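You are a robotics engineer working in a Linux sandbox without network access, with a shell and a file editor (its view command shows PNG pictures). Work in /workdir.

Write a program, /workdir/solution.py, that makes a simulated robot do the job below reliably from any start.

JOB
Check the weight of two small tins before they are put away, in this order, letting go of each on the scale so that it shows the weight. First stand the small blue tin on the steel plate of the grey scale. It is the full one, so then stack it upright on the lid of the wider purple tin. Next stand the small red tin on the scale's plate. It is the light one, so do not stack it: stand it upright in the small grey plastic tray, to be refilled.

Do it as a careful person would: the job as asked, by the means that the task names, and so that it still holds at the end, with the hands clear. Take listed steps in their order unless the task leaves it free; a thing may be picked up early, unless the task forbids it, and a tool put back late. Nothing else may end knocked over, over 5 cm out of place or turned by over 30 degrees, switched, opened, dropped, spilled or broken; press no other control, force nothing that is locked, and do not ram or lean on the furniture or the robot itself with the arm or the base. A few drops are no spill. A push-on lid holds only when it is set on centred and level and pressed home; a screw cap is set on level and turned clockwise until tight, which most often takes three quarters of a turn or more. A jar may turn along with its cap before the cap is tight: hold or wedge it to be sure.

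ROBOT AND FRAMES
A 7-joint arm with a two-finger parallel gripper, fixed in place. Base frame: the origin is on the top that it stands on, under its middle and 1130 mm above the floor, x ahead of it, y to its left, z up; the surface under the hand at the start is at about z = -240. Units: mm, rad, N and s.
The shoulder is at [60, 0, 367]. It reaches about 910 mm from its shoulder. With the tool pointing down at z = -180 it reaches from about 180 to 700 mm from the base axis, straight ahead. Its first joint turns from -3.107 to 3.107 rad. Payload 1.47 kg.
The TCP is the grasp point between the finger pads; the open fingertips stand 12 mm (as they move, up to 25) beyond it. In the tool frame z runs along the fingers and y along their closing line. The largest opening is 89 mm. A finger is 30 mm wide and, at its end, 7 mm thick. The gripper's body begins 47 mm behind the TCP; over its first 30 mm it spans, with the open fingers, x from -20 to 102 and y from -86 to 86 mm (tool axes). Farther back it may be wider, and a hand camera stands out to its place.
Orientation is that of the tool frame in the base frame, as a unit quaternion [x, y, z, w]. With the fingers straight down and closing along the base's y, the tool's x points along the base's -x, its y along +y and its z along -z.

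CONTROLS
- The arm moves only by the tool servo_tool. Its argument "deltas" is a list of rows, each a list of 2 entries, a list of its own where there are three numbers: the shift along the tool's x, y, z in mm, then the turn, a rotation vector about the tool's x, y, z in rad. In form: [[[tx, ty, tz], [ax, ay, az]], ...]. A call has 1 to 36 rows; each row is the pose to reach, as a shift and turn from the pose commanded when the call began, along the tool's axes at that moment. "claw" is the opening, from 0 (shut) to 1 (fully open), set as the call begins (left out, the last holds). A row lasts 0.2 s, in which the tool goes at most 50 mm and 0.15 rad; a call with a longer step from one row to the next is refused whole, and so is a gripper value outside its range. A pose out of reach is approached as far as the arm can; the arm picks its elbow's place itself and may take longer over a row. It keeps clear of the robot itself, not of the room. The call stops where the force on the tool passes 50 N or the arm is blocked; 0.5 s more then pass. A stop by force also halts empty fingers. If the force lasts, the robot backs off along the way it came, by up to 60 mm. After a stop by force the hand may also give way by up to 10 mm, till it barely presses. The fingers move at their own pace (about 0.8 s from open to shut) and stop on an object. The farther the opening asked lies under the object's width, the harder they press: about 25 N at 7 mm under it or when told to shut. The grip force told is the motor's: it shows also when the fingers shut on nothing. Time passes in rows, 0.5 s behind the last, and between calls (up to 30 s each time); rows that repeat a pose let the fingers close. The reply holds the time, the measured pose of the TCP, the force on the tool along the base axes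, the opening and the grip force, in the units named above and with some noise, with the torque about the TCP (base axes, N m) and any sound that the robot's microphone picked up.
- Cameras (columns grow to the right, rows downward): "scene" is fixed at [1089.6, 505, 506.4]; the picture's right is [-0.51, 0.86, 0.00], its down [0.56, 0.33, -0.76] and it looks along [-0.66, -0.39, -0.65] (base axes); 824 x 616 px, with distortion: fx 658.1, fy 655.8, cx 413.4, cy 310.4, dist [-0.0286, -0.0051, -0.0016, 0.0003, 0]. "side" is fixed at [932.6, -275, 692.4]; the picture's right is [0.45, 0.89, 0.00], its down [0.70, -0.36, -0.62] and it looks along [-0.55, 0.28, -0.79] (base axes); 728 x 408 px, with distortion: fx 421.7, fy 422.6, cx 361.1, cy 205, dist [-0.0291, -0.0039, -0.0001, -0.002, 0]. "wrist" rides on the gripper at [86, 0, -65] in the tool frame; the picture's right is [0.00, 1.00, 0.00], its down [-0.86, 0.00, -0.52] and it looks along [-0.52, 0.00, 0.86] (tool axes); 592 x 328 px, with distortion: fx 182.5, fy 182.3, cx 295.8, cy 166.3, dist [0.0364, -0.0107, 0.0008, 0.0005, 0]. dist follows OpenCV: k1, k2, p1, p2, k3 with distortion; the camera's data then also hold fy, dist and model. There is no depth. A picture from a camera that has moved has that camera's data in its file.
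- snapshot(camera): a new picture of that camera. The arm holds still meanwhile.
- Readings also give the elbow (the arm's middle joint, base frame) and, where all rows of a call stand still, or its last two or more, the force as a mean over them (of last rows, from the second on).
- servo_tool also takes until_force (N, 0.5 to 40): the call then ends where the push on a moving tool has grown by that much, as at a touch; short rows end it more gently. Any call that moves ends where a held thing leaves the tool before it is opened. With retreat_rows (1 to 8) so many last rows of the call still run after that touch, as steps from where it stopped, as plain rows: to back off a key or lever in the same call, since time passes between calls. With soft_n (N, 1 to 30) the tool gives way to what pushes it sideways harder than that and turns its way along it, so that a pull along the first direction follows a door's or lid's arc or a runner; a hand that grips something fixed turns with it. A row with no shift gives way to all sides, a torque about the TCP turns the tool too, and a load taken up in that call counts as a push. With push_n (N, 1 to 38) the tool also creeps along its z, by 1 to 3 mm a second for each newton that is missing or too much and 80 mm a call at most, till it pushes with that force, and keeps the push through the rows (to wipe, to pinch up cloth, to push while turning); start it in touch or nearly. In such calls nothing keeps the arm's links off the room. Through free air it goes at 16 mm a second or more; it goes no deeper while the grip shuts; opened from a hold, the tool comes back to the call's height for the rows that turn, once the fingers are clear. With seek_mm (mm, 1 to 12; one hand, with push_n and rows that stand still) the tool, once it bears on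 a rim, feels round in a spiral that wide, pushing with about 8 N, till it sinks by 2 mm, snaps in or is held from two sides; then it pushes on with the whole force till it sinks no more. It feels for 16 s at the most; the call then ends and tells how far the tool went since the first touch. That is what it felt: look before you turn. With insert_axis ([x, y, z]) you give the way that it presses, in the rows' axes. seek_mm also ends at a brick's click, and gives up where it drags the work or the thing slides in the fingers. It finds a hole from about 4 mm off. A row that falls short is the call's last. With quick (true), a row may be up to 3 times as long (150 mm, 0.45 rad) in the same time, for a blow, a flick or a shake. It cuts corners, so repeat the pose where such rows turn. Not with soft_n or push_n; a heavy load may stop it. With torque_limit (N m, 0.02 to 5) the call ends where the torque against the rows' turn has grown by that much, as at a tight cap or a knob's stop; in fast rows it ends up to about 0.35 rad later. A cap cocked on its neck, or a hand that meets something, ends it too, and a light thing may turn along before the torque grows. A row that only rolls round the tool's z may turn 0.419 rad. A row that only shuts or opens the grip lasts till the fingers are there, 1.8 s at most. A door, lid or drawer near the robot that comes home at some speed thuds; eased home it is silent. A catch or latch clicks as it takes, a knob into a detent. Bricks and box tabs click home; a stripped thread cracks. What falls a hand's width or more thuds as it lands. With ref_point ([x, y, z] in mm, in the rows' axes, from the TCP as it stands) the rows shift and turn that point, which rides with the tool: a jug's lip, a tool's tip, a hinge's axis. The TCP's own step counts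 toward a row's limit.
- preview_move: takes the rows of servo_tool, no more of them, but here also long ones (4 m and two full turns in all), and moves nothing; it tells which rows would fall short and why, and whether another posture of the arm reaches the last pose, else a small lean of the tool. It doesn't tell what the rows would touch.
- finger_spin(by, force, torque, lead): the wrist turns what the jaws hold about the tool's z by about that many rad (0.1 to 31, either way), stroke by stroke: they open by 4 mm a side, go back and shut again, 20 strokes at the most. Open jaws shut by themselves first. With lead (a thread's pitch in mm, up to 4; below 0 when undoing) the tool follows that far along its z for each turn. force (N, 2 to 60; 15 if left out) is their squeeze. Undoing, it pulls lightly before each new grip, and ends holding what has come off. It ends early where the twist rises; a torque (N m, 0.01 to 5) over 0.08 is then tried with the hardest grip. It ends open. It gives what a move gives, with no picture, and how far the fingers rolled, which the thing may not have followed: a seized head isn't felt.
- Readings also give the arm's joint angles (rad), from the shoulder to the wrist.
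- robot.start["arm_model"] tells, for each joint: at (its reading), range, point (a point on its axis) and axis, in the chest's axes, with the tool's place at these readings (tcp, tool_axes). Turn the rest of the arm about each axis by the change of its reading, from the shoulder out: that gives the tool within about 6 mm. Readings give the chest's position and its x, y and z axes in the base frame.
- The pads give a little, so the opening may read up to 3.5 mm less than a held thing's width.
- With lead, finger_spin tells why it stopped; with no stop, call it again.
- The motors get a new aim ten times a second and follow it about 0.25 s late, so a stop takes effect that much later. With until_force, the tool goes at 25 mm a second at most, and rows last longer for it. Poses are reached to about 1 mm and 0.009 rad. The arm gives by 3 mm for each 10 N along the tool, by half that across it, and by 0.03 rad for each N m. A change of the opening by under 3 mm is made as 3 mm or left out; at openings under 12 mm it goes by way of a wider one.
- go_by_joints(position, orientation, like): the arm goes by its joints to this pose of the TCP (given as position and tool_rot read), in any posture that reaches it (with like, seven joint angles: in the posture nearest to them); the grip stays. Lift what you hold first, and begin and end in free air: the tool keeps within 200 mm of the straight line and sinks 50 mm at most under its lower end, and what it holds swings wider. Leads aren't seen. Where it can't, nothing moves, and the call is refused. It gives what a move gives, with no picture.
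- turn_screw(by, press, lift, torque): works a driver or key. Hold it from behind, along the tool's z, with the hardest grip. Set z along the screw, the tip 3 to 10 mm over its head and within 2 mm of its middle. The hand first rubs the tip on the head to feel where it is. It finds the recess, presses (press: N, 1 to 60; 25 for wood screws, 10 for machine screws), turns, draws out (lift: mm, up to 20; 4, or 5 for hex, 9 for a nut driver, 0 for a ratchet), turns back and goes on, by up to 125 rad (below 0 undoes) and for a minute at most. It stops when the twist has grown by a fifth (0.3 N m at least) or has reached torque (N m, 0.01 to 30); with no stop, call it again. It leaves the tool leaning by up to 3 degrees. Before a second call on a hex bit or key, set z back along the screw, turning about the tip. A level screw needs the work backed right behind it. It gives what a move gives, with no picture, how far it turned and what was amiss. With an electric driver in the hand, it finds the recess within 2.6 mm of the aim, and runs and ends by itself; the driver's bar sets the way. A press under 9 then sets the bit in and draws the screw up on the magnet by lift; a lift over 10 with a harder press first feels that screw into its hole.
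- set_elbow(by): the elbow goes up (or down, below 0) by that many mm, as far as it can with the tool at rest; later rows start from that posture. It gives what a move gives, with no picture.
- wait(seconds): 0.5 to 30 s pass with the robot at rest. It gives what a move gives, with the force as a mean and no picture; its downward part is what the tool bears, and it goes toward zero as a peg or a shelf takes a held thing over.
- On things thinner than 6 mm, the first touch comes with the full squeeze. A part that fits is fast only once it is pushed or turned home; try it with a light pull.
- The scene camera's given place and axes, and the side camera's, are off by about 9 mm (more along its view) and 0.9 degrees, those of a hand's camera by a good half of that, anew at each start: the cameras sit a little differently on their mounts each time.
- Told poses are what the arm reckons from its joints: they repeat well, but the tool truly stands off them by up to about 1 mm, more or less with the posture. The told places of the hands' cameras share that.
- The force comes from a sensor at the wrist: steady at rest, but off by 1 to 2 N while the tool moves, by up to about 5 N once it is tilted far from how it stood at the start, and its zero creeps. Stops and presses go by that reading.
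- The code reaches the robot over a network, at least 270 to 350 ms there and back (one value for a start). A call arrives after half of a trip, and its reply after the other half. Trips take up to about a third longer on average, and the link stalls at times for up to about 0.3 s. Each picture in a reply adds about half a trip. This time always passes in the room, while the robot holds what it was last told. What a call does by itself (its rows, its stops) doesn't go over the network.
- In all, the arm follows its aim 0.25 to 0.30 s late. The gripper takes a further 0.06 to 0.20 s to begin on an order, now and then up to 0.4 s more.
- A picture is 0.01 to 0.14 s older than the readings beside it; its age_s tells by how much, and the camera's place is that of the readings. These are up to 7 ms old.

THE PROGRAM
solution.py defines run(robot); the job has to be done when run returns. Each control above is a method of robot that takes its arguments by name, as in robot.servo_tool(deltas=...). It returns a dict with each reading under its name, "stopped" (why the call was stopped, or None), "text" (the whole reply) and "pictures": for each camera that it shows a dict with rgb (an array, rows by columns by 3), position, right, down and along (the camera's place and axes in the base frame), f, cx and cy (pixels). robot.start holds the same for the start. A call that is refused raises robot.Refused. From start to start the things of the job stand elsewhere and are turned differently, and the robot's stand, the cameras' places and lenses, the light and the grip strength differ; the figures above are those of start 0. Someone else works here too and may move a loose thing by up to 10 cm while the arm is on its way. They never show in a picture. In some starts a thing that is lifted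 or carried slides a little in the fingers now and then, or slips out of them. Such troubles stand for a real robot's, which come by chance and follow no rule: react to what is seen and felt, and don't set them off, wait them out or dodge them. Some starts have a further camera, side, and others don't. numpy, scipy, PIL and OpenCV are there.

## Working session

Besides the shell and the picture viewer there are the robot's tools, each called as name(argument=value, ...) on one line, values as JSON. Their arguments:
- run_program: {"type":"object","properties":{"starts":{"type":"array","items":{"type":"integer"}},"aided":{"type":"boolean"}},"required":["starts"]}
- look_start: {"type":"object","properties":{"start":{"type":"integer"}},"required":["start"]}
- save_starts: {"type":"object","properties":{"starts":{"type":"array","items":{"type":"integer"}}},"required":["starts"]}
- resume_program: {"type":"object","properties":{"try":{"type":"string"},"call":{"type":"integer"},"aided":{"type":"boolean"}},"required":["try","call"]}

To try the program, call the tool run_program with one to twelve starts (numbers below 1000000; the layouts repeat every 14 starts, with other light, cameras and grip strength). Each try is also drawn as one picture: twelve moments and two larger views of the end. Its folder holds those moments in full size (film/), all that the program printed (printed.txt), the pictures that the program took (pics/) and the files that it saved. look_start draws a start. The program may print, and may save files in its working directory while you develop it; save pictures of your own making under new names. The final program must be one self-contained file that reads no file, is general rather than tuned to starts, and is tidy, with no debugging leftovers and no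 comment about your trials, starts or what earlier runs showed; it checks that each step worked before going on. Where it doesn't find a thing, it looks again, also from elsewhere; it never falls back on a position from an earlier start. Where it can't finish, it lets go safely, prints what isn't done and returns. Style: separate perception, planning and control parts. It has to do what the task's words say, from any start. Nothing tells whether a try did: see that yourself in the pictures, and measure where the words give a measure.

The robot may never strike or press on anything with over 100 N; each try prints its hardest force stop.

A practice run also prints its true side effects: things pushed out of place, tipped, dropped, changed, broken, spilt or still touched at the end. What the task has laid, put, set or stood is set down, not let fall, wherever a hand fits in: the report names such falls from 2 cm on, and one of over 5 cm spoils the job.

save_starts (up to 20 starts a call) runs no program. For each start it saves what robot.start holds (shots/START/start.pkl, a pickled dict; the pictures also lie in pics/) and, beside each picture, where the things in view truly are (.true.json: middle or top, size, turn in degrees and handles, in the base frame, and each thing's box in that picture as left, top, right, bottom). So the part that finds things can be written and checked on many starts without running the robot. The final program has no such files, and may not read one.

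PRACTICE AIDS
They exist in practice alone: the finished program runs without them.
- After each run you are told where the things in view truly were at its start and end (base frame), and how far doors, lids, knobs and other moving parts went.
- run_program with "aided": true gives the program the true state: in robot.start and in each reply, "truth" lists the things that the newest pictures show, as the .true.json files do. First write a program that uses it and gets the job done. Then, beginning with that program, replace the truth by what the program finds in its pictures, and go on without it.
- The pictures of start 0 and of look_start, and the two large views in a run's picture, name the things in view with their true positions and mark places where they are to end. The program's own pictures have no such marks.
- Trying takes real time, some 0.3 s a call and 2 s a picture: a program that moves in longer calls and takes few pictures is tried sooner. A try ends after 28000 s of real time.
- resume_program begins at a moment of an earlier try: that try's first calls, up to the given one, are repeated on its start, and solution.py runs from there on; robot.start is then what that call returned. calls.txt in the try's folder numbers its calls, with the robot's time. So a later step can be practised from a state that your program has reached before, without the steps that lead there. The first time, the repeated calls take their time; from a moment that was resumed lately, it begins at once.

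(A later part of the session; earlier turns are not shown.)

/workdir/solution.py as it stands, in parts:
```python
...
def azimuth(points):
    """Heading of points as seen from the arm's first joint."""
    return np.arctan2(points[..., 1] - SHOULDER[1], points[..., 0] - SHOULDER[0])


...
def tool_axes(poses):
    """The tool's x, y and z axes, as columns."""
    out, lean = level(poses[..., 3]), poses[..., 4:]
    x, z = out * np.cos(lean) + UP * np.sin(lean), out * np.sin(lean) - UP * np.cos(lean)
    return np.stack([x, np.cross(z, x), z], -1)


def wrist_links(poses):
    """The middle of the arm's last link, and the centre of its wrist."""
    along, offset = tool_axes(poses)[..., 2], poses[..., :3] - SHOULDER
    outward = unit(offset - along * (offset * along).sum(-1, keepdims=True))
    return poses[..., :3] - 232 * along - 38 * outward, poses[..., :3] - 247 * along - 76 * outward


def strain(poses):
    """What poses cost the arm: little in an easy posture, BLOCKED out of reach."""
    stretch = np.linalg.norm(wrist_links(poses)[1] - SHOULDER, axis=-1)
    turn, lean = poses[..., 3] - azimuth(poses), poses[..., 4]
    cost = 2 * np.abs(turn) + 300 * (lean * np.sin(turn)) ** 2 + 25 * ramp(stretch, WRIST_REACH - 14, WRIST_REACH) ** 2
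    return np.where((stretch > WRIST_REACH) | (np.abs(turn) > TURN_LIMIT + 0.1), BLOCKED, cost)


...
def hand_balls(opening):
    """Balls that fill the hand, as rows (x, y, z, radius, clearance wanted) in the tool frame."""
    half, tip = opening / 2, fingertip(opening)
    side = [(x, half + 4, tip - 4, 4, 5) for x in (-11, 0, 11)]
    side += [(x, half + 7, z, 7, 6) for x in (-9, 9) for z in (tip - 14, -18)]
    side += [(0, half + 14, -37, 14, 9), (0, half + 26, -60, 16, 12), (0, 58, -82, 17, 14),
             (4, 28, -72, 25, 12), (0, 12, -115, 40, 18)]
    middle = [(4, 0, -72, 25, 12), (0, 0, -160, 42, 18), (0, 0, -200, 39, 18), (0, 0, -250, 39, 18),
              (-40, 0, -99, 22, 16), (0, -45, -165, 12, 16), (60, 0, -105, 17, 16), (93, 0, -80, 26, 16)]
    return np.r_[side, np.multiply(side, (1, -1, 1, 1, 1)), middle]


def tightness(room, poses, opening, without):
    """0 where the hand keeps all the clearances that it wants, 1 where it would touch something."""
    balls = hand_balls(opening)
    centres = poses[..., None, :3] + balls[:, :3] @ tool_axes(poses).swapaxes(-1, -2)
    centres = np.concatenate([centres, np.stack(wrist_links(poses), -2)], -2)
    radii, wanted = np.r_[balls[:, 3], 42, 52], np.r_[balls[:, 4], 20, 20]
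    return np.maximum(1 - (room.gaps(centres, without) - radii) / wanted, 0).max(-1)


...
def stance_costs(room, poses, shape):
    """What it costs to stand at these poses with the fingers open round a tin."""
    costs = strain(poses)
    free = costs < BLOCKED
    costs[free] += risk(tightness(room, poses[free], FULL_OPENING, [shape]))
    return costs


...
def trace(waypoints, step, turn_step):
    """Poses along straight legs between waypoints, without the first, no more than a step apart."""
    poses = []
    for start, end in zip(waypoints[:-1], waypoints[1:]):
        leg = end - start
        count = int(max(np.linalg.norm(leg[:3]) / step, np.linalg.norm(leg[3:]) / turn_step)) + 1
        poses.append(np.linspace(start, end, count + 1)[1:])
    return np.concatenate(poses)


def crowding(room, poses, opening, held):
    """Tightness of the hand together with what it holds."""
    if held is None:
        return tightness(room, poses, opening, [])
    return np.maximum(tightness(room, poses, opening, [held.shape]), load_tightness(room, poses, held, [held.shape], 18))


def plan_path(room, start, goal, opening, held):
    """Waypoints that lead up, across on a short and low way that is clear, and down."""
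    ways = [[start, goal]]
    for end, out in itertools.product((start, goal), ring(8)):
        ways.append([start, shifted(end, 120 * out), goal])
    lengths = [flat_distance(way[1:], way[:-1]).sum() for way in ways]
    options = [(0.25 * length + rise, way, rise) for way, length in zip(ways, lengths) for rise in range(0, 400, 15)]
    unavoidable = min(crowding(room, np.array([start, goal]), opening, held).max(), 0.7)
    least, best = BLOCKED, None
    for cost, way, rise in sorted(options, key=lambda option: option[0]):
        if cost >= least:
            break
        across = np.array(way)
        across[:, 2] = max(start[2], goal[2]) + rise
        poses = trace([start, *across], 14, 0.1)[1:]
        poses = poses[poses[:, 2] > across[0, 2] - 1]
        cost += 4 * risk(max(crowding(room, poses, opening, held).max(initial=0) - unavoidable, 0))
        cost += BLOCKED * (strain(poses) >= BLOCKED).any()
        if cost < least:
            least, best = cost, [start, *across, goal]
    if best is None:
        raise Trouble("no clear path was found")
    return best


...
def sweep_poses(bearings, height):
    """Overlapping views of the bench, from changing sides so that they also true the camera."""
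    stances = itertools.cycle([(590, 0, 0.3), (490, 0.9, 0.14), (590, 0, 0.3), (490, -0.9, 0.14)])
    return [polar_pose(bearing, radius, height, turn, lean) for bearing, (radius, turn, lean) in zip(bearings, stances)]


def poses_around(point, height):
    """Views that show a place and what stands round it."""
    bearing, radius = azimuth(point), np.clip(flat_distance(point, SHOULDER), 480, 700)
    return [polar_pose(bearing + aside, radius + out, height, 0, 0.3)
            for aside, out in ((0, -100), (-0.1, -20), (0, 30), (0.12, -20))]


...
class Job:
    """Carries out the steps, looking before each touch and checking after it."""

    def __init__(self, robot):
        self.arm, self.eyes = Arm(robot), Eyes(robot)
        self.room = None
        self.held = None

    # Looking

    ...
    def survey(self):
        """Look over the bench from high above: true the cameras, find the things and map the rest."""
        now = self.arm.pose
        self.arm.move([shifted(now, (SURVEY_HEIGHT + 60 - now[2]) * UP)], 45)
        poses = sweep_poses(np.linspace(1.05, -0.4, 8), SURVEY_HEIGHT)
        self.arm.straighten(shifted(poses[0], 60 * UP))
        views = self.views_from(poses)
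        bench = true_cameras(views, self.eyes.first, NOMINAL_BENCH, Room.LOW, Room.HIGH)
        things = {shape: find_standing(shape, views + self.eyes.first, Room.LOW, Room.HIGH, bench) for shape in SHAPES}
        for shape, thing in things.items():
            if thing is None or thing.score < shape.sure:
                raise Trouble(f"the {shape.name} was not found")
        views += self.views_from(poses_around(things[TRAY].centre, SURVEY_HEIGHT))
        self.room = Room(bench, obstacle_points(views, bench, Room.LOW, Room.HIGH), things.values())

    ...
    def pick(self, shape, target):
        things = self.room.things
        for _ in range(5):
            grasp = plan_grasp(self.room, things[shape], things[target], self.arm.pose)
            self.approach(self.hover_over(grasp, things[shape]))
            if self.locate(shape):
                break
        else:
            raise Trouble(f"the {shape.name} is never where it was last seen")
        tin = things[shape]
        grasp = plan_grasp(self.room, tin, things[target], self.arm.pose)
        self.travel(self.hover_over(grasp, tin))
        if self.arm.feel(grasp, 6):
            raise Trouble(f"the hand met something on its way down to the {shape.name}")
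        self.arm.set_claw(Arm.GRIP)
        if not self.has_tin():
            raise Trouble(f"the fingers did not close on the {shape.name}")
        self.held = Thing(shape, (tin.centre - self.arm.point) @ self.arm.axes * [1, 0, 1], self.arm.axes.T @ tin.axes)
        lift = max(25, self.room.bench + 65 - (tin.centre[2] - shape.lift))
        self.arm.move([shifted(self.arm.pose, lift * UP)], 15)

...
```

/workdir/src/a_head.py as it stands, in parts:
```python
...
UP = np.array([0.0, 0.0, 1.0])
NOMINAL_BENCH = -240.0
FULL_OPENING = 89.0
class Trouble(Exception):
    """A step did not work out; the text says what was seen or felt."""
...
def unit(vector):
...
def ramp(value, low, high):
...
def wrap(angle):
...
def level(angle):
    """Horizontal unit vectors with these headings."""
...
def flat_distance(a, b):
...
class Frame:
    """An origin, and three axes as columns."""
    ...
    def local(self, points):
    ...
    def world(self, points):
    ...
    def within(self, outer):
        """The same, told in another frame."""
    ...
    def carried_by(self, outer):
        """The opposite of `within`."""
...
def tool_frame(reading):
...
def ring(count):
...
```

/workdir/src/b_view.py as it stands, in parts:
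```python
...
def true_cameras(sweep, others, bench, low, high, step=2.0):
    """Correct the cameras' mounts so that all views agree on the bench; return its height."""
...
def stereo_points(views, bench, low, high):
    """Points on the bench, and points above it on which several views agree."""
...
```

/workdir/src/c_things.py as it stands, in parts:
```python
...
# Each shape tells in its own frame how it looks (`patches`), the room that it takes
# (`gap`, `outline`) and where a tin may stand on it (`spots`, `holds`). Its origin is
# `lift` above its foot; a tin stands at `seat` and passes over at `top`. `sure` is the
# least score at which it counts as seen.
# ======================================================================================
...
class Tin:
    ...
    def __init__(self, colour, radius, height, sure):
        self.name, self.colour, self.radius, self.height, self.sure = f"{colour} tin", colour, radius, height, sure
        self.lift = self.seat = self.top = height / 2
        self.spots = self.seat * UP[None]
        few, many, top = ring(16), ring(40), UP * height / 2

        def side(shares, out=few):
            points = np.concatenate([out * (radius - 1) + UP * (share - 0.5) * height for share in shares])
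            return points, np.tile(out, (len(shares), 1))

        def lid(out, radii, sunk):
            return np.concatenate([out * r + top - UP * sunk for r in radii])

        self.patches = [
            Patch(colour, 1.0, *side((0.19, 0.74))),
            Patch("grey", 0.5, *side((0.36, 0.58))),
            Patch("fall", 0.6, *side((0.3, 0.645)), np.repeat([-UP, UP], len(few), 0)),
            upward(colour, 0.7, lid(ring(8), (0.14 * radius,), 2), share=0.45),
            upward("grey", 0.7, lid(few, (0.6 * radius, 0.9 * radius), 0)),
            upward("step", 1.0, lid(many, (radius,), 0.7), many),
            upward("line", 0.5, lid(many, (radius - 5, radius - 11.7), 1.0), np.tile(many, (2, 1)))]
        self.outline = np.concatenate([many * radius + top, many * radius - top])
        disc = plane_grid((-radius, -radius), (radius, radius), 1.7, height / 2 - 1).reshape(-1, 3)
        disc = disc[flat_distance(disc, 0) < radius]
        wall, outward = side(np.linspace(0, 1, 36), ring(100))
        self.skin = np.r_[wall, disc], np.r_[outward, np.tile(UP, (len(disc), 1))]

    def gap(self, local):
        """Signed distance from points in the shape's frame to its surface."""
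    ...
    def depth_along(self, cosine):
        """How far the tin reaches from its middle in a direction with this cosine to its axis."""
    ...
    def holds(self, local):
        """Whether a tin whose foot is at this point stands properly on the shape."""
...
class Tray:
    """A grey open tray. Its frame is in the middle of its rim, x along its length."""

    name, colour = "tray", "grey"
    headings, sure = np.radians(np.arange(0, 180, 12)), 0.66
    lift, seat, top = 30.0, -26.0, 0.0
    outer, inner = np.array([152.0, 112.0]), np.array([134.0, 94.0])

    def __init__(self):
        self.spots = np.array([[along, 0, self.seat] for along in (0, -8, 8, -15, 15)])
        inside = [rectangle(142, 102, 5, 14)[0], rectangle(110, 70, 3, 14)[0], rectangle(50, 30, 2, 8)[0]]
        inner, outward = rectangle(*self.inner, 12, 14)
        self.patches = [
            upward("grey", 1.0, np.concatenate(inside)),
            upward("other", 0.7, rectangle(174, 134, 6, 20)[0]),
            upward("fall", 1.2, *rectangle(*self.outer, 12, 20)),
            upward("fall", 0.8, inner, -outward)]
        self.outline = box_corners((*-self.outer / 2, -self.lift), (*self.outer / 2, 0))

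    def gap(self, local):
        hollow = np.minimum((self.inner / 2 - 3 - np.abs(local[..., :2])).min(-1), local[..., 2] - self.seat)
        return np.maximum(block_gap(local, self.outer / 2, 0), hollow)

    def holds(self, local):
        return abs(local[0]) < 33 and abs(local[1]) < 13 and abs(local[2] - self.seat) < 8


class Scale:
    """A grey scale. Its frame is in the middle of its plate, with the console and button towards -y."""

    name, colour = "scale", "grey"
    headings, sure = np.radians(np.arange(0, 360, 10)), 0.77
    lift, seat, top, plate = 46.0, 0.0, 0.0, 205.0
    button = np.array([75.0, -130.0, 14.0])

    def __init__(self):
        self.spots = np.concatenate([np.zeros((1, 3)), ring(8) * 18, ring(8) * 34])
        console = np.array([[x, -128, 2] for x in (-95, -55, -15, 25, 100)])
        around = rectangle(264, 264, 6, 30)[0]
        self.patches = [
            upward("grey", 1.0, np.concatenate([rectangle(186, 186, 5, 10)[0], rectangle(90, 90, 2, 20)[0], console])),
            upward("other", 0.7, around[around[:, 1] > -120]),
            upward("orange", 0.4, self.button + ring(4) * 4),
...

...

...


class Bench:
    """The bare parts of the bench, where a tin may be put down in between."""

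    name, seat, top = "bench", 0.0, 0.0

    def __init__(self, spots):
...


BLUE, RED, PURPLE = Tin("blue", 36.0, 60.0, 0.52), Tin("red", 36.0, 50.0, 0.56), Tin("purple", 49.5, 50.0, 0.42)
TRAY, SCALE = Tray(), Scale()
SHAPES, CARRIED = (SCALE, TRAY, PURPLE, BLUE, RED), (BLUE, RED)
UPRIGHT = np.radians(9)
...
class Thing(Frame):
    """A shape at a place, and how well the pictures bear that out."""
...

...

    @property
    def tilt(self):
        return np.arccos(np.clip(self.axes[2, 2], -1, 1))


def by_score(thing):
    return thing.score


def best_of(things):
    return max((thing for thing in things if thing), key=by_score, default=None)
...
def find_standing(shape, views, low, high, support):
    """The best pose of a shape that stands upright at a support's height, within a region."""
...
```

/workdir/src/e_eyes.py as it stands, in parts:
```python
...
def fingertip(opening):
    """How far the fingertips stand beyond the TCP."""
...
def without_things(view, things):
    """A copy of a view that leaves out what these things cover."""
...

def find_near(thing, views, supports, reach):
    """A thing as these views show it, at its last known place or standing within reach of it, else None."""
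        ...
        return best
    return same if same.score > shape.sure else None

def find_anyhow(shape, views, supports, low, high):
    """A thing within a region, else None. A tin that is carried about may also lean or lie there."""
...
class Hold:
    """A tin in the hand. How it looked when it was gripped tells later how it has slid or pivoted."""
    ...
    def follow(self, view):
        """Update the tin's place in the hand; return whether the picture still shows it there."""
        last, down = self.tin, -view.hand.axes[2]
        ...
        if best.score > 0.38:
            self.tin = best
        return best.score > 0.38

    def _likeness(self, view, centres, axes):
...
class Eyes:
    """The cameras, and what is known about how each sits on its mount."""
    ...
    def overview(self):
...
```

```bash
cd /workdir && cp -r src src_old && python3 - <<'EOF'
import re
p='src/c_things.py'; s=open(p).read()
s=s.replace('''# (`gap`, `outline`) and where a tin may stand on it (`spots`, `holds`). Its origin is
# `lift` above its foot; a tin stands at `seat` and passes over at `top`. `sure` is the
# least score at which it counts as seen.''','''# (`gap`, `outline`) and where a tin may stand on it (`spots`, `holds`). Its origin is
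# `lift` above its foot, and a tin stands on it at `seat`. `sure` is the least score at
# which it counts as seen.''')
s=s.replace("self.lift = self.seat = self.top = height / 2","self.lift = self.seat = height / 2")
s=s.replace("""        self.outline = np.concatenate([many * radius + top, many * radius - top])
""","""        self.outline = np.concatenate([few * radius + top, few * radius, few * radius - top, [top, -top]])
""")
s=s.replace("lift, seat, top = 30.0, -26.0, 0.0","lift, seat = 30.0, -26.0")
s=s.replace("lift, seat, top, plate = 46.0, 0.0, 0.0, 205.0","lift, seat, plate = 46.0, 0.0, 205.0")
s=s.replace('''    """The bare parts of the bench, where a tin may be put down in between."""

    name, seat, top = "bench", 0.0, 0.0
''','''    """Bare spots of the bench, where a tin may be put down to be gripped anew."""

    name, seat, outline = "bench", 0.0, np.zeros((1, 3))
''')
s=s.replace('''    @property
    def tilt(self):''','''    @property
    def foot(self):
        return self.world(self.shape.outline)[:, 2].min()

    @property
    def top(self):
        return self.world(self.shape.outline)[:, 2].max()

    @property
    def tilt(self):''')
open(p,'w').write(s)

p='src/e_eyes.py'; s=open(p).read()
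s=s.replace("return same if same.score > shape.sure else None","return same if same.score > 0.85 * shape.sure else None")
s=s.replace('''"""Update the tin's place in the hand; return whether the picture still shows it there."""''','''"""Update the tin's place in the hand, if the picture shows it clearly."""''')
s=s.replace('''            self.tin = best
        return best.score > 0.38
''','''            self.tin = best
''')
open(p,'w').write(s)
EOF
cat > src/d_room.py <<'EOF'
# ======================================================================================
# Perception: the room
# ======================================================================================

class Room:
    """What stands on the bench: the things of the job, and a distance field of all the rest."""

    LOW, HIGH = np.array([-100.0, -760.0, 0.0]), np.array([1000.0, 860.0, 0.0])
    CELL, LAYERS, RANGE = 5.0, 100, 16

    def __init__(self, bench, bare, raised, things):
        self.bench, self.points = bench, raised
        self.things, self._field = {thing.shape: thing for thing in things}, None
        for thing in things:
            self._claim_points(thing)
        self.open_places = self._open_places(bare)

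    def note(self, thing):
        """Record where a thing is. If it already stood there in the survey, the points there are its own."""
        self.things[thing.shape] = thing
        on_top = self.points[np.abs(self.points[:, 2] - thing.top) < 6]
        if (thing.gap(on_top) < 4).sum() > 60:
            self._claim_points(thing)

    def gaps(self, points, without=()):
        """Distance from each point to the nearest obstacle, not counting the shapes named."""
        if self._field is None:
            self._field = self._distance_field()
        cells = np.moveaxis(self._cells(points), -1, 0)
        gaps = ndimage.map_coordinates(self._field, cells, order=1, mode="nearest")
        gaps += np.minimum(points[..., 2] - self.bench, 0)
        for shape, thing in self.things.items():
            if shape not in without:
                gaps = np.minimum(gaps, thing.gap(points))
        return gaps

    def supports(self, shape):
        """Heights at which a shape may stand."""
        if shape not in CARRIED:
            return [self.bench]
        return [self.bench] + [self.things[other].centre[2] + other.seat for other in (TRAY, SCALE, PURPLE)]

    def carrier(self, tin):
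        """The shape on which a tin stands upright, if any."""
        foot = tin.centre - tin.shape.lift * UP
        for shape in (TRAY, SCALE, PURPLE):
            if tin.tilt < UPRIGHT and shape.holds(self.things[shape].local(foot)):
                return shape
        return None

    def _claim_points(self, thing):
        sunk = self.points * [1, 1, 0] + (thing.foot + 1) * UP
        own = (thing.gap(sunk) < 30) & (self.points[:, 2] < thing.top + 25)
        self.points, self._field = self.points[~own], None

    def _cells(self, points):
        return (points - self.LOW - self.bench * UP)[..., [2, 0, 1]] / self.CELL

    def _layers(self, points):
        """The highest layer that holds a point, for each cell of the bench; -1 where there is none."""
        layer, row, column = np.rint(self._cells(points)).astype(int).T
        layers = np.full(((self.HIGH - self.LOW)[:2] / self.CELL + 1).astype(int), -1)
        np.maximum.at(layers, (row, column), layer)
        return layers

    def _distance_field(self):
        """Everything under a seen point counts as solid."""
        heights = np.maximum(self._layers(self.points), 0)
        flat = np.array([cv2.distanceTransform(np.uint8(heights < k), cv2.DIST_L2, 5) for k in range(self.LAYERS)])
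        flat = np.minimum(flat, self.RANGE)
        field = flat.copy()
        for rise in range(1, self.RANGE):
            np.minimum(field[rise:], np.sqrt(flat[:-rise] ** 2 + rise ** 2), out=field[rise:])
        return field * self.CELL

    def _open_places(self, bare):
        """Places with bare bench all round them, counting that under the tins that are carried away."""
        under = [self.things[shape].world(shape.skin[0] * 1.3) for shape in CARRIED]
        seen = cv2.morphologyEx(np.uint8(self._layers(np.concatenate([bare, *under])) >= 0), cv2.MORPH_CLOSE, np.ones((7, 7)))
        cells = np.argwhere(cv2.distanceTransform(seen, cv2.DIST_L2, 5)[::6, ::6] * self.CELL > 55) * 6
        return self.LOW + np.c_[cells * self.CELL, np.full(len(cells), self.bench)]


EOF
cat > src/f_plan.py <<'EOF'
# ======================================================================================
# Planning
#
# A hand pose is an array (x, y, z, heading, lean): the TCP, the heading of the hand's
# camera side, and how far the fingers lean from straight down towards that heading.
# Its turn is that heading, counted from the arm's own direction.
# ======================================================================================

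SHOULDER = np.array([60.0, 0.0, 367.0])
WRIST_REACH = 644.0
TURN_LIMIT, SIDE_LEAN_LIMIT, LEAN_RANGE = 2.9, 0.3, (-0.55, 0.85)
TURNS = np.radians(np.arange(-160, 161, 10))
PALM_ROOM = 39.0
BLOCKED = 1e4


def azimuth(points):
    """Heading of points as seen from the arm's first joint."""
    return np.arctan2(points[..., 1] - SHOULDER[1], points[..., 0] - SHOULDER[0])


def turn_of(poses):
    return poses[..., 3] - azimuth(poses)


def polar_pose(bearing, radius, z, turn, lean):
    return np.r_[SHOULDER[:2] + radius * level(bearing)[:2], z, bearing + turn, lean]


def shifted(pose, shift):
    return pose + np.r_[shift, 0, 0]


def tool_axes(poses):
    """The tool's x, y and z axes, as columns."""
    out, lean = level(poses[..., 3]), poses[..., 4:]
    x, z = out * np.cos(lean) + UP * np.sin(lean), out * np.sin(lean) - UP * np.cos(lean)
    return np.stack([x, np.cross(z, x), z], -1)


def hand_frame(pose):
    return Frame(pose[:3], tool_axes(pose))


def carried_points(poses, points):
    """Where points of the tool frame are at each pose."""
    return poses[..., None, :3] + points @ tool_axes(poses).swapaxes(-1, -2)


def trace(waypoints, step, turn_step):
    """Poses along straight legs between waypoints, without the first, no more than a step apart."""
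    poses = []
    for start, end in zip(waypoints[:-1], waypoints[1:]):
        leg = end - start
        count = int(max(np.linalg.norm(leg[:3]) / step, np.linalg.norm(leg[3:]) / turn_step)) + 1
        poses.append(np.linspace(start, end, count + 1)[1:])
    return np.concatenate(poses)


def wrist_links(poses):
    """The middle of the arm's last link, and the centre of its wrist."""
    along, offset = tool_axes(poses)[..., 2], poses[..., :3] - SHOULDER
    outward = unit(offset - along * (offset * along).sum(-1, keepdims=True))
    return poses[..., :3] - 232 * along - 38 * outward, poses[..., :3] - 247 * along - 76 * outward


def strain(poses):
    """What poses cost the arm: little in an easy posture, BLOCKED out of reach."""
    stretch = np.linalg.norm(wrist_links(poses)[1] - SHOULDER, axis=-1)
    turn = turn_of(poses)
    cost = 2 * np.abs(turn) + 300 * (poses[..., 4] * np.sin(turn)) ** 2 + 25 * ramp(stretch, WRIST_REACH - 14, WRIST_REACH) ** 2
    return np.where((stretch > WRIST_REACH) | (np.abs(turn) > TURN_LIMIT), BLOCKED, cost)


def hand_balls(opening):
    """Balls that fill the hand, as rows (x, y, z, radius, clearance wanted) in the tool frame."""
    half, tip = opening / 2, fingertip(opening)
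    side = [(x, half + 4, tip - 4, 4, 5) for x in (-11, 0, 11)]
    side += [(x, half + 7, z, 7, 6) for x in (-9, 9) for z in (tip - 14, -18)]
    side += [(0, half + 14, -37, 14, 9), (0, half + 26, -60, 16, 12), (0, 58, -82, 17, 14),
             (4, 28, -72, 25, 12), (0, 12, -115, 40, 18)]
    middle = [(4, 0, -72, 25, 12), (0, 0, -160, 42, 18), (0, 0, -200, 39, 18), (0, 0, -250, 39, 18),
              (-40, 0, -99, 22, 16), (0, -45, -165, 12, 16), (60, 0, -105, 17, 16), (93, 0, -80, 26, 16)]
    return np.r_[side, np.multiply(side, (1, -1, 1, 1, 1)), middle]


def risk(tightness):
    return np.where(tightness > 1.15, BLOCKED, 250 * tightness ** 2)


def holding_poses(centres, held, lean):
    """Hand poses that bring a held tin's middle to each of these places with each of the TURNS."""
    poses = np.zeros((len(centres), len(TURNS), 5))
    poses[..., 3], poses[..., 4] = azimuth(centres)[:, None] + TURNS, lean
    poses[..., :3] = centres[:, None] - tool_axes(poses) @ held.centre
    return poses


def upright_grips(tin):
    """Ways to hold a standing tin from above: poses, the tin in the tool frame, and what that costs."""
    shape = tin.shape
    for lean, depth, short in itertools.product(np.radians([-16, -8, 0, 8, 15, 22, 28, 33]), (24, 16, 9, 3), (0, 8, 15)):
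        fits = (shape.radius - short) * abs(np.sin(lean)) + depth * np.cos(lean) < PALM_ROOM
        if fits and (short == 0 or lean > 0.45):
            axes = tool_axes(np.array([0, 0, 0, 0, lean])).T
            held = Thing(axes @ [short, 0, depth - shape.lift], axes, shape)
            yield holding_poses(tin.centre[None], held, lean)[0], held, 40 * lean ** 2 + 0.035 * (24 - depth) ** 2 + 1.5 * short


def fallen_grips(tin):
    """The same for a tin that leans or lies: by its wall, or else by its lid and bottom."""
    axis, bearing = tin.axes[:, 2], azimuth(tin.centre)
    turns = wrap(np.arctan2(axis[1], axis[0]) - bearing + np.arange(4) * np.pi / 2)
    if abs(axis[2]) > 0.2:
        turns = TURNS[::4] if axis[2] < -np.cos(UPRIGHT) else turns[::2]
    for turn, lean, short in itertools.product(turns, (-0.45, -0.28, 0, 0.28, 0.55, 0.8), (0, 10)):
        pose = np.r_[tin.centre, bearing + turn, lean]
        along = tool_axes(pose)[:, 2]
        pose = shifted(pose, -along * (short + max(tin.shape.depth_along(along @ axis) - PALM_ROOM, 0)))
        yield pose[None], tin.within(hand_frame(pose)), 20 * lean ** 2 + 1.5 * short


def righting_costs(axes, outward):
    """What is left to do after a tin with these axes is let go on the bench.

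    One that leans a little rocks back to stand. One that lies is best left with its lid
    away from the arm, since the hand can then tip it up.
    """
    tilt = np.arccos(np.clip(axes[..., 2], -1, 1))
    lying = 260 - 60 * (axes * outward).sum(-1) + 150 * (np.abs(tilt - np.pi / 2) > 0.42)
    return np.where(tilt < 0.6, 300 * tilt ** 2, lying)


class Planner:
    """Chooses where to grip, let go, look and pass. It steers away from poses that have failed."""

    DETOUR = 400

    def __init__(self, room):
        self.room, self.failed = room, []

    def site(self, target, tin):
        """A target as a thing. Target None stands for the free spots of the bench nearest to a tin."""
        if target is not None:
            return self.room.things[target]
        places, under = self.room.open_places, np.r_[tin.centre[:2], self.room.bench]
        awkward = 3 * np.maximum(np.abs(flat_distance(places, SHOULDER) - 500) - 70, 0)
        taken = np.min([thing.gap(places + 10 * UP) for thing in self.room.things.values() if thing.shape is not tin.shape], 0) < 60
        nearest = np.argsort(flat_distance(places, under) + awkward + BLOCKED * taken)[:24]
        return Thing(under, np.eye(3), Bench(places[nearest] - under))

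    def grasp(self, tin, target, now):
        """The pose in which to grip a tin, and where that takes it: to the target, or else to the bench (None)."""
        least, best = BLOCKED, None
        for stop, detour in ((target, 0), (None, self.DETOUR)):
            site = self.site(stop, tin)
            for poses, held, cost in (upright_grips if tin.tilt < UPRIGHT else fallen_grips)(tin):
                costs = detour + cost + self._stance_costs(poses, tin.shape) + 2 * np.abs(poses[:, 3:] - now[3:]).sum(1)
                if costs.min() < least:
                    onward = self._releases(held, site, (0,))[1].min(0)
                    costs += (onward + 8 * np.abs(turn_of(poses)[:, None] - TURNS)).min(1)
                    if costs.min() < least:
                        least, best = costs.min(), (poses[costs.argmin()], stop)
        if best is None:
            raise Trouble(f"no clear grip of the {tin.shape.name} was found")
        return best

    def release(self, held, site, now):
        """The pose in which a held tin just meets the site where it is to be let go."""
        poses, costs = self._releases(held, site, (0, -0.06, 0.06, -0.12, 0.12))
        costs += 4 * np.abs(TURNS - turn_of(now))
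        if costs.min() >= BLOCKED:
            raise Trouble(f"the {held.shape.name} cannot be set on the {site.shape.name} as it is held")
        return poses.reshape(-1, 5)[costs.argmin()]

    def hover(self, pose, thing, held):
        """The pose straight above, with the fingers or the held tin clear of a thing and of small clutter."""
        if held is None:
            return shifted(pose, (thing.top + 45 - pose[2]) * UP)
        return shifted(pose, (max(thing.top + 25, self.room.bench + 65) - held.carried_by(hand_frame(pose)).foot) * UP)

    def viewpoint(self, hover, opening, held):
        """A pose near a hover from which the hand camera sees past a held tin to what lies below."""
        return self._first_clear([shifted(hover, -back * level(hover[3])) for back in (75, 55, 35, 15, 0)], opening, held)

    def clear_above(self, pose, opening, held):
        return self._first_clear([shifted(pose, rise * UP) for rise in range(0, 300, 30)], opening, held)

    def path(self, start, goal, opening, held):
        """Waypoints that lead up, across on a short and low way that is clear, and down."""
        ways = [[start, goal]]
        for end, out in itertools.product((start, goal), ring(8)):
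            ways.append([start, shifted(end, 120 * out), goal])
        lengths = [flat_distance(way[1:], way[:-1]).sum() for way in ways]
        options = [(0.25 * length + rise, way, rise) for way, length in zip(ways, lengths) for rise in range(0, 400, 15)]
        ends = self._crowding(np.array([start, goal]), opening, held)
        least, best = BLOCKED, None
        for cost, way, rise in sorted(options, key=lambda option: option[0]):
            if cost >= least:
                break
            across = np.array(way)
            across[:, 2] = max(start[2], goal[2]) + rise
            poses = trace([*across, goal], 14, 0.1)
            cost += 4 * risk(max(self._crowding(poses, opening, held).max() - min(ends.max(), 0.7), 0))
            cost += BLOCKED * (strain(poses) >= BLOCKED).any()
            if cost < least:
                least, best = cost, [*across, goal]
        if best is None or risk(ends[1]) >= BLOCKED:
            raise Trouble("no clear path was found")
        return best

    def _releases(self, held, site, slants):
        """Poses that set a held tin down, by spot and lean, then by turn, and their costs."""
        axis, spots, on_bench = held.axes[:, 2], site.shape.spots, isinstance(site.shape, Bench)
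        upright = np.arctan2(axis[0], -axis[2])
        leans = upright + np.r_[slants, [-0.4, 0.4, -upright] if on_bench else []]
        poses, costs = [np.zeros((1, len(TURNS), 5))], [np.full((1, len(TURNS)), BLOCKED)]
        for lean in np.unique(np.clip(leans, *LEAN_RANGE)):
            cosine = np.clip(axis @ [np.sin(lean), 0, -np.cos(lean)], -1, 1)
            if on_bench or np.arccos(cosine) < UPRIGHT:
                centres = site.world(spots) + held.shape.depth_along(cosine) * UP
                these = holding_poses(centres, held, lean)
                cost = self._stance_costs(these, held.shape)
                cost += risk(self._load_tightness(shifted(these[:, :1], 20 * UP), held, [held.shape, site.shape], 10))
                cost += (0.3 * flat_distance(spots, 0) + 0.35 * np.maximum(flat_distance(centres, SHOULDER) - 620, 0))[:, None]
                cost += (righting_costs(tool_axes(these) @ axis, level(azimuth(these))) if on_bench
                         else 3000 * np.arccos(cosine) ** 2)
                poses.append(these)
                costs.append(cost)
        return np.concatenate(poses), np.concatenate(costs)

    def _stance_costs(self, poses, shape):
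        """What it costs to stand at these poses with the fingers open round a tin."""
        costs = strain(poses) + BLOCKED * (np.abs(poses[..., 4] * np.sin(turn_of(poses))) > SIDE_LEAN_LIMIT)
        free = costs < BLOCKED
        costs[free] += risk(self._tightness(poses[free], FULL_OPENING, [shape]))
        for pose in self.failed:
            costs += 60 * np.exp(-(((poses - pose) / [25, 25, 25, 0.4, 0.3]) ** 2).sum(-1))
        return costs

    def _first_clear(self, poses, opening, held):
        poses = np.array(poses)
        return poses[np.argmin(risk(self._crowding(poses, opening, held)) + strain(poses) + 5 * np.arange(len(poses)))]

    def _crowding(self, poses, opening, held):
        """Tightness of the hand together with what it holds."""
        if held is None:
            return self._tightness(poses, opening, [])
        return np.maximum(self._tightness(poses, opening, [held.shape]), self._load_tightness(poses, held, [held.shape], 18))

    def _tightness(self, poses, opening, without):
        """0 where the hand keeps all the clearances that it wants, 1 where it would touch something."""
        balls = hand_balls(opening)
        centres = np.concatenate([carried_points(poses, balls[:, :3]), np.stack(wrist_links(poses), -2)], -2)
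        radii, wanted = np.r_[balls[:, 3], 42, 52], np.r_[balls[:, 4], 20, 20]
        return np.maximum(1 - (self.room.gaps(centres, without) - radii) / wanted, 0).max(-1)

    def _load_tightness(self, poses, held, without, wanted):
        gaps = self.room.gaps(carried_points(poses, held.world(held.shape.outline)), without)
        return np.maximum(1 - gaps / wanted, 0).max(-1)


def sweep_poses(bearings, height):
    """Overlapping views of the bench, from changing sides so that they also true the camera."""
    stances = itertools.cycle([(590, 0, 0.3), (490, 0.9, 0.14), (590, 0, 0.3), (490, -0.9, 0.14)])
    return [polar_pose(bearing, radius, height, turn, lean) for bearing, (radius, turn, lean) in zip(bearings, stances)]


def poses_around(point, height):
    """Views that show a place and what stands round it."""
    bearing, radius = azimuth(point), np.clip(flat_distance(point, SHOULDER), 480, 700)
    return [polar_pose(bearing + aside, radius + out, height, 0, 0.3)
            for aside, out in ((0, -100), (-0.1, -20), (0, 30), (0.12, -20))]


EOF
cat > src/g_arm.py <<'EOF'
# ======================================================================================
# Control: the arm
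# ======================================================================================

class Arm:
    """The robot, commanded in hand poses."""

    ROWS = 24

    def __init__(self, robot):
        self.robot, self.reading = robot, robot.start

    @property
    def tool(self):
        return tool_frame(self.reading)

    @property
    def opening(self):
        return self.reading["opening"]

    @property
    def pose(self):
        tool, joints = self.tool, self.reading["joint angles"]
        about = azimuth(tool.centre) - joints[4] - joints[6]
        heading = about + wrap(np.arctan2(tool.axes[0, 1], -tool.axes[1, 1]) - about)
        return np.r_[tool.centre, heading, np.arctan2(tool.axes[2, 0], -tool.axes[2, 2])]

    @property
    def is_twisted(self):
        """Whether the elbow has swung far out to one side."""
        return abs(self.reading["joint angles"][2]) > 0.5

    def is_at(self, pose, distance, angle):
        error = hand_frame(pose).within(self.tool)
        return np.linalg.norm(error.centre) < distance and Rotation.from_matrix(error.axes).magnitude() < angle

    def move(self, waypoints, step):
        """Go through free air, and make sure of having arrived."""
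        goal = waypoints[-1]
        for way in (waypoints, [goal]):
            stopped = self._follow(trace([self.pose, *way], step, 0.12))
            if stopped:
                raise Trouble(f"a move was {stopped}")
            if self.is_at(goal, 3.0, 0.025):
                return
            if not self.is_at(goal, 25.0, 0.2):
                break
        if not self.is_at(goal, 6.0, 0.04):
            raise Trouble("the arm fell short of a pose")

    def rise(self, height):
        self.move([shifted(self.pose, height * UP)], 20)

    def feel(self, goal, force, gentle=0.0):
        """Go straight to a pose, more slowly over the last stretch; return whether something ended that early."""
        now = self.pose
        slow = shifted(goal, gentle * unit((now - goal)[:3]))
        poses = np.r_[trace([now, slow], 5, 0.02), trace([slow, goal], 2.5, 0.02)]
        return bool(self._follow(poses, until_force=force))

    def set_opening(self, opening):
        self._call("servo_tool", deltas=[[[0, 0, 0], [0, 0, 0]]], claw=float(opening / FULL_OPENING))

    def wait(self, seconds):
        self._call("wait", seconds=seconds)

    def straighten(self, pose):
        """Go to a pose in free air by the joints, so as to end with the elbow up and the wrist untwisted."""
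        like = np.array([azimuth(pose), 0.5, 0, 2.0, 0, 0.4, -turn_of(pose)])
        turn = Rotation.from_matrix(tool_axes(pose)).as_quat()
        self._call("go_by_joints", position=pose[:3].tolist(), orientation=turn.tolist(), like=like.tolist())

    def _follow(self, poses, **options):
        for first in range(0, len(poses), self.ROWS):
            part, tool = poses[first:first + self.ROWS], self.tool
            turns = Rotation.from_matrix(tool.axes.T @ tool_axes(part)).as_rotvec()
            stopped = self._call("servo_tool", deltas=np.stack([tool.local(part[:, :3]), turns], 1).tolist(), **options)
            if stopped or not self.is_at(part[-1], 25.0, 0.2):
                return stopped
        return None

    def _call(self, control, **arguments):
        try:
            self.reading = getattr(self.robot, control)(**arguments)
        except self.robot.Refused as refusal:
            raise Trouble(f"{control} was refused: {refusal}") from refusal
        return self.reading["stopped"]


EOF
cat > src/h_job.py <<'EOF'
# ======================================================================================
# Control: the job
# ======================================================================================

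STEPS = ((BLUE, SCALE), (BLUE, PURPLE), (RED, SCALE), (RED, TRAY))
SURVEY_HEIGHT, SEARCH_HEIGHT = NOMINAL_BENCH + 410, NOMINAL_BENCH + 210
SWEEP, WIDE_SWEEP = np.linspace(1.05, -0.4, 8), np.linspace(-0.7, 1.4, 9)
SQUEEZE, WEIGHING_TIME, ATTEMPTS = 18.0, 2.0, 9


class Job:
    """Carries out the steps, looking before each touch and checking after it."""

    def __init__(self, robot):
        self.arm, self.eyes = Arm(robot), Eyes(robot)
        self.room = self.plan = self.hold = None

    @property
    def held(self):
        """The held tin in the tool frame, if any."""
        return self.hold and self.hold.tin

    def has_tin(self):
        return self.hold is not None and abs(self.arm.opening - self.hold.width) < 7

    # Looking

    def look(self):
        """A picture of the hand camera. A held tin is followed in it, then left out of it."""
        view = self.eyes.look(self.arm.opening)
        if self.hold is None:
            return view
        if not self.has_tin():
            raise Trouble(f"the {self.held.shape.name} has left the hand")
        self.hold.follow(view)
        return without_things(view, [self.held.carried_by(view.hand)])

    def views_from(self, poses):
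        views = []
        for pose in poses:
            if self.plan:
                self.travel(self.plan.clear_above(pose, self.arm.opening, self.held))
            else:
                self.arm.move([pose], 45)
            views.append(self.look())
        return views

    def survey(self):
        """Look over the bench from high above: true the cameras, find the things and map the rest."""
        self.arm.rise(SURVEY_HEIGHT + 60 - self.arm.pose[2])
        poses = sweep_poses(SWEEP, SURVEY_HEIGHT)
        self.arm.straighten(shifted(poses[0], 60 * UP))
        views = self.views_from(poses)
        bench = true_cameras(views, self.eyes.first, NOMINAL_BENCH, Room.LOW, Room.HIGH)
        things = find_all(SHAPES, views + self.eyes.first, bench)
        if len(things) < len(SHAPES):
            again = self.views_from(sweep_poses(WIDE_SWEEP, SURVEY_HEIGHT + 40))
            things.update(find_all([shape for shape in SHAPES if shape not in things], again + self.eyes.overview(), bench))
        for shape in SHAPES:
            if shape not in things:
                raise Trouble(f"the {shape.name} was not found")
        views += self.views_from(poses_around(things[TRAY].centre, SURVEY_HEIGHT))
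        self.room = Room(bench, *stereo_points(views, bench, Room.LOW, Room.HIGH), things.values())
        self.plan = Planner(self.room)

    def uncovered(self, shape, views):
        """Views without the tins that stand on a thing."""
        tins = [self.room.things[tin] for tin in CARRIED if self.held is None or tin is not self.held.shape]
        return [without_things(view, [tin for tin in tins if self.room.carrier(tin) is shape]) for view in views]

    def locate(self, *shapes):
        """Find things again, from here or else from elsewhere; return whether all were seen in place from here."""
        view, in_place = self.look(), True
        for shape in shapes:
            known = self.room.things[shape]
            found = find_near(known, self.uncovered(shape, [view]), self.room.supports(shape), 130)
            in_place &= found is not None and np.linalg.norm(found.centre - known.centre) < 12
            self.room.note(found or self.search(shape, known.centre))
        return in_place

    def search(self, shape, last):
        """Look for a thing round where it last was, then all over the bench."""
        for poses, low, high in ((poses_around(last, SEARCH_HEIGHT), last - 200, last + 200),
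                                 (sweep_poses(WIDE_SWEEP, SEARCH_HEIGHT + 90), Room.LOW, Room.HIGH)):
            views = self.uncovered(shape, self.views_from(poses) + self.eyes.overview())
            found = find_anyhow(shape, views, self.room.supports(shape), low, high)
            if found:
                return found
        raise Trouble(f"the {shape.name} is nowhere to be seen")

    def close_in(self, shape, stance):
        """Go to the pose that `stance` plans for a thing, until the thing is seen in place from there."""
        for _ in range(4):
            self.travel(stance())
            if self.locate(shape):
                return
        raise Trouble(f"the {shape.name} is never where it was last seen")

    def stands_on(self, shape, target):
        self.locate(shape, target)
        return self.room.carrier(self.room.things[shape]) is target

    # Moving

    def travel(self, goal):
        """Go to a pose by a clear path. Wide turns swing the elbow out, so the empty hand makes them by the joints."""
        now = self.arm.pose
        if self.hold is None and (self.arm.is_twisted or abs(turn_of(goal) - turn_of(now)) > 1.0):
            bearing = np.clip(azimuth(now), -0.2, 1.0)
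            self.follow_path(polar_pose(bearing, 540, SURVEY_HEIGHT, turn_of(now), 0))
            self.arm.straighten(polar_pose(bearing, 540, SURVEY_HEIGHT, turn_of(goal), 0))
        self.follow_path(goal)

    def follow_path(self, goal):
        self.arm.move(self.plan.path(self.arm.pose, goal, self.arm.opening, self.held), 25 if self.hold else 45)

    def go_over(self, pose, thing):
        """Line up just above a pose that is near at hand."""
        self.follow_path(self.plan.hover(pose, thing, self.held))

    def fail_at(self, pose, text):
        self.plan.failed.append(pose)
        raise Trouble(text)

    # Handling

    def pick(self, shape, target):
        """Take a tin up. Return where that grip can take it: to the target, or only to the bench (None)."""
        things = self.room.things

        def grasp():
            return self.plan.grasp(things[shape], target, self.arm.pose)

        self.close_in(shape, lambda: self.plan.hover(grasp()[0], things[shape], None))
        tin, (pose, stop) = things[shape], grasp()
        self.go_over(pose, tin)
        if self.arm.feel(pose, 6) or not self.arm.is_at(pose, 5, 0.04):
            self.fail_at(pose, f"the hand did not get down round the {shape.name}")
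        width = 2 * shape.depth_along(np.round(tin.axes[:, 2] @ tool_axes(pose)[:, 1]))
        self.arm.set_opening(width - SQUEEZE)
        if abs(self.arm.opening - width) > 7:
            self.fail_at(pose, f"the fingers did not close on the {shape.name}")
        self.hold = Hold(tin, self.eyes.look(self.arm.opening), self.arm.opening)
        self.arm.move([self.plan.hover(self.arm.pose, replace(tin, centre=tin.centre - 2 * shape.lift * UP), self.held)], 15)
        return stop

    def place(self, target):
        """Set the held tin down by touch, on a target or on the bench (None), and let go of it."""
        shape, here = self.held.shape, self.held.carried_by(self.arm.tool)

        def site():
            return self.plan.site(target, here)

        def release():
            return self.plan.release(self.held, site(), self.arm.pose)

        if target is not None:
            self.close_in(target, lambda: self.plan.viewpoint(self.plan.hover(release(), site(), self.held), self.arm.opening, self.held))
        self.go_over(release(), site())
        self.look()
        pose = release()
        if not self.arm.is_at(self.plan.hover(pose, site(), self.held), 4, 0.03):
            self.go_over(pose, site())
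        touched = self.arm.feel(shifted(pose, -12 * UP), 4, gentle=20)
        if not self.has_tin():
            raise Trouble(f"the {shape.name} has left the hand")
        if not touched or self.arm.pose[2] > pose[2] + (45 if target is None else 9):
            self.fail_at(pose, f"the {shape.name} did not meet the {site().shape.name} where it should")
        self.let_go(self.held.carried_by(hand_frame(pose)))

    def let_go(self, tin):
        """Open the hand round a tin that is borne, and rise clear of it."""
        self.arm.set_opening(FULL_OPENING)
        self.hold = None
        if tin.tilt < 0.6:
            tin = Thing(np.r_[tin.centre[:2], tin.foot + tin.shape.lift], np.eye(3), tin.shape)
        self.room.note(tin)
        self.arm.move([self.plan.hover(self.arm.pose, tin, None)], 15)

    def recover(self):
        """Get clear of whatever was met. If the tin has left the hand, find where it has come to rest."""
        lost = None if self.has_tin() else self.held
        if not self.has_tin():
            self.hold = None
            self.arm.set_opening(FULL_OPENING)
        if self.arm.pose[2] < SEARCH_HEIGHT:
            self.arm.rise(40 if self.hold else 70)
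        if lost:
            self.arm.wait(2.0)
            self.room.note(self.search(lost.shape, self.arm.tool.centre))

    def transfer(self, shape, target):
        """Stand a tin on a target. One that has fallen over, or sits badly in the hand, goes by way of the bench."""
        stop, setbacks, upset = target, 0, False
        for _ in range(ATTEMPTS):
            try:
                if upset:
                    self.recover()
                    upset = False
                if self.hold is None:
                    stop, setbacks = self.pick(shape, target), 0
                self.place(stop if setbacks < 2 else None)
                self.arm.wait(WEIGHING_TIME if target is SCALE else 0.5)
                if self.stands_on(shape, target):
                    return
            except Trouble as trouble:
                print(f"Trying again: {trouble}.")
                setbacks, upset = setbacks + 1, True
        raise Trouble(f"{ATTEMPTS} attempts did not stand the {shape.name} on the {target.name}")

    def inspect(self, shape, target):
        """Look whether a tin still stands where it was put, and put it right if not."""
        self.travel(self.plan.clear_above(poses_around(self.room.things[target].centre, SEARCH_HEIGHT)[0], FULL_OPENING, None))
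        if not self.stands_on(shape, target):
            self.transfer(shape, target)

    def withdraw(self):
        """End with the hand empty and clear, setting down first what it may still hold."""
        if self.has_tin():
            try:
                self.place(None)
            except Trouble:
                self.arm.feel(shifted(self.arm.pose, (self.room.bench - self.arm.pose[2]) * UP), 4)
        self.hold = None
        self.arm.set_opening(FULL_OPENING)
        self.arm.rise(max(SEARCH_HEIGHT + 60 - self.arm.pose[2], 0))


def run(robot):
    job, done = Job(robot), 0
    try:
        job.survey()
        for shape, target in STEPS:
            job.transfer(shape, target)
            done += 1
            print(f"Done: the {shape.name} was stood on the {target.name}.")
        job.inspect(BLUE, PURPLE)
    except Trouble as trouble:
        print(f"Stopped: {trouble}.")
        for shape, target in STEPS[done:] or [(BLUE, PURPLE)]:
            print(f"Not done: standing the {shape.name} on the {target.name}.")
    try:
        job.withdraw()
    except Trouble as trouble:
        print(f"The hand could not be withdrawn: {trouble}.")
EOF
python3 - <<'EOF'
p='/workdir/src/e_eyes.py'; s=open(p).read()
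s=s.replace('''def find_near(thing, views''','''def find_all(shapes, views, bench):
    """Those of these shapes that the views show standing on the bench."""
    found = [find_standing(shape, views, Room.LOW, Room.HIGH, bench) for shape in shapes]
    return {thing.shape: thing for thing in found if thing and thing.score > thing.shape.sure}


def find_near(thing, views''')
open(p,'w').write(s)
EOF
```

```text
(no output)
```

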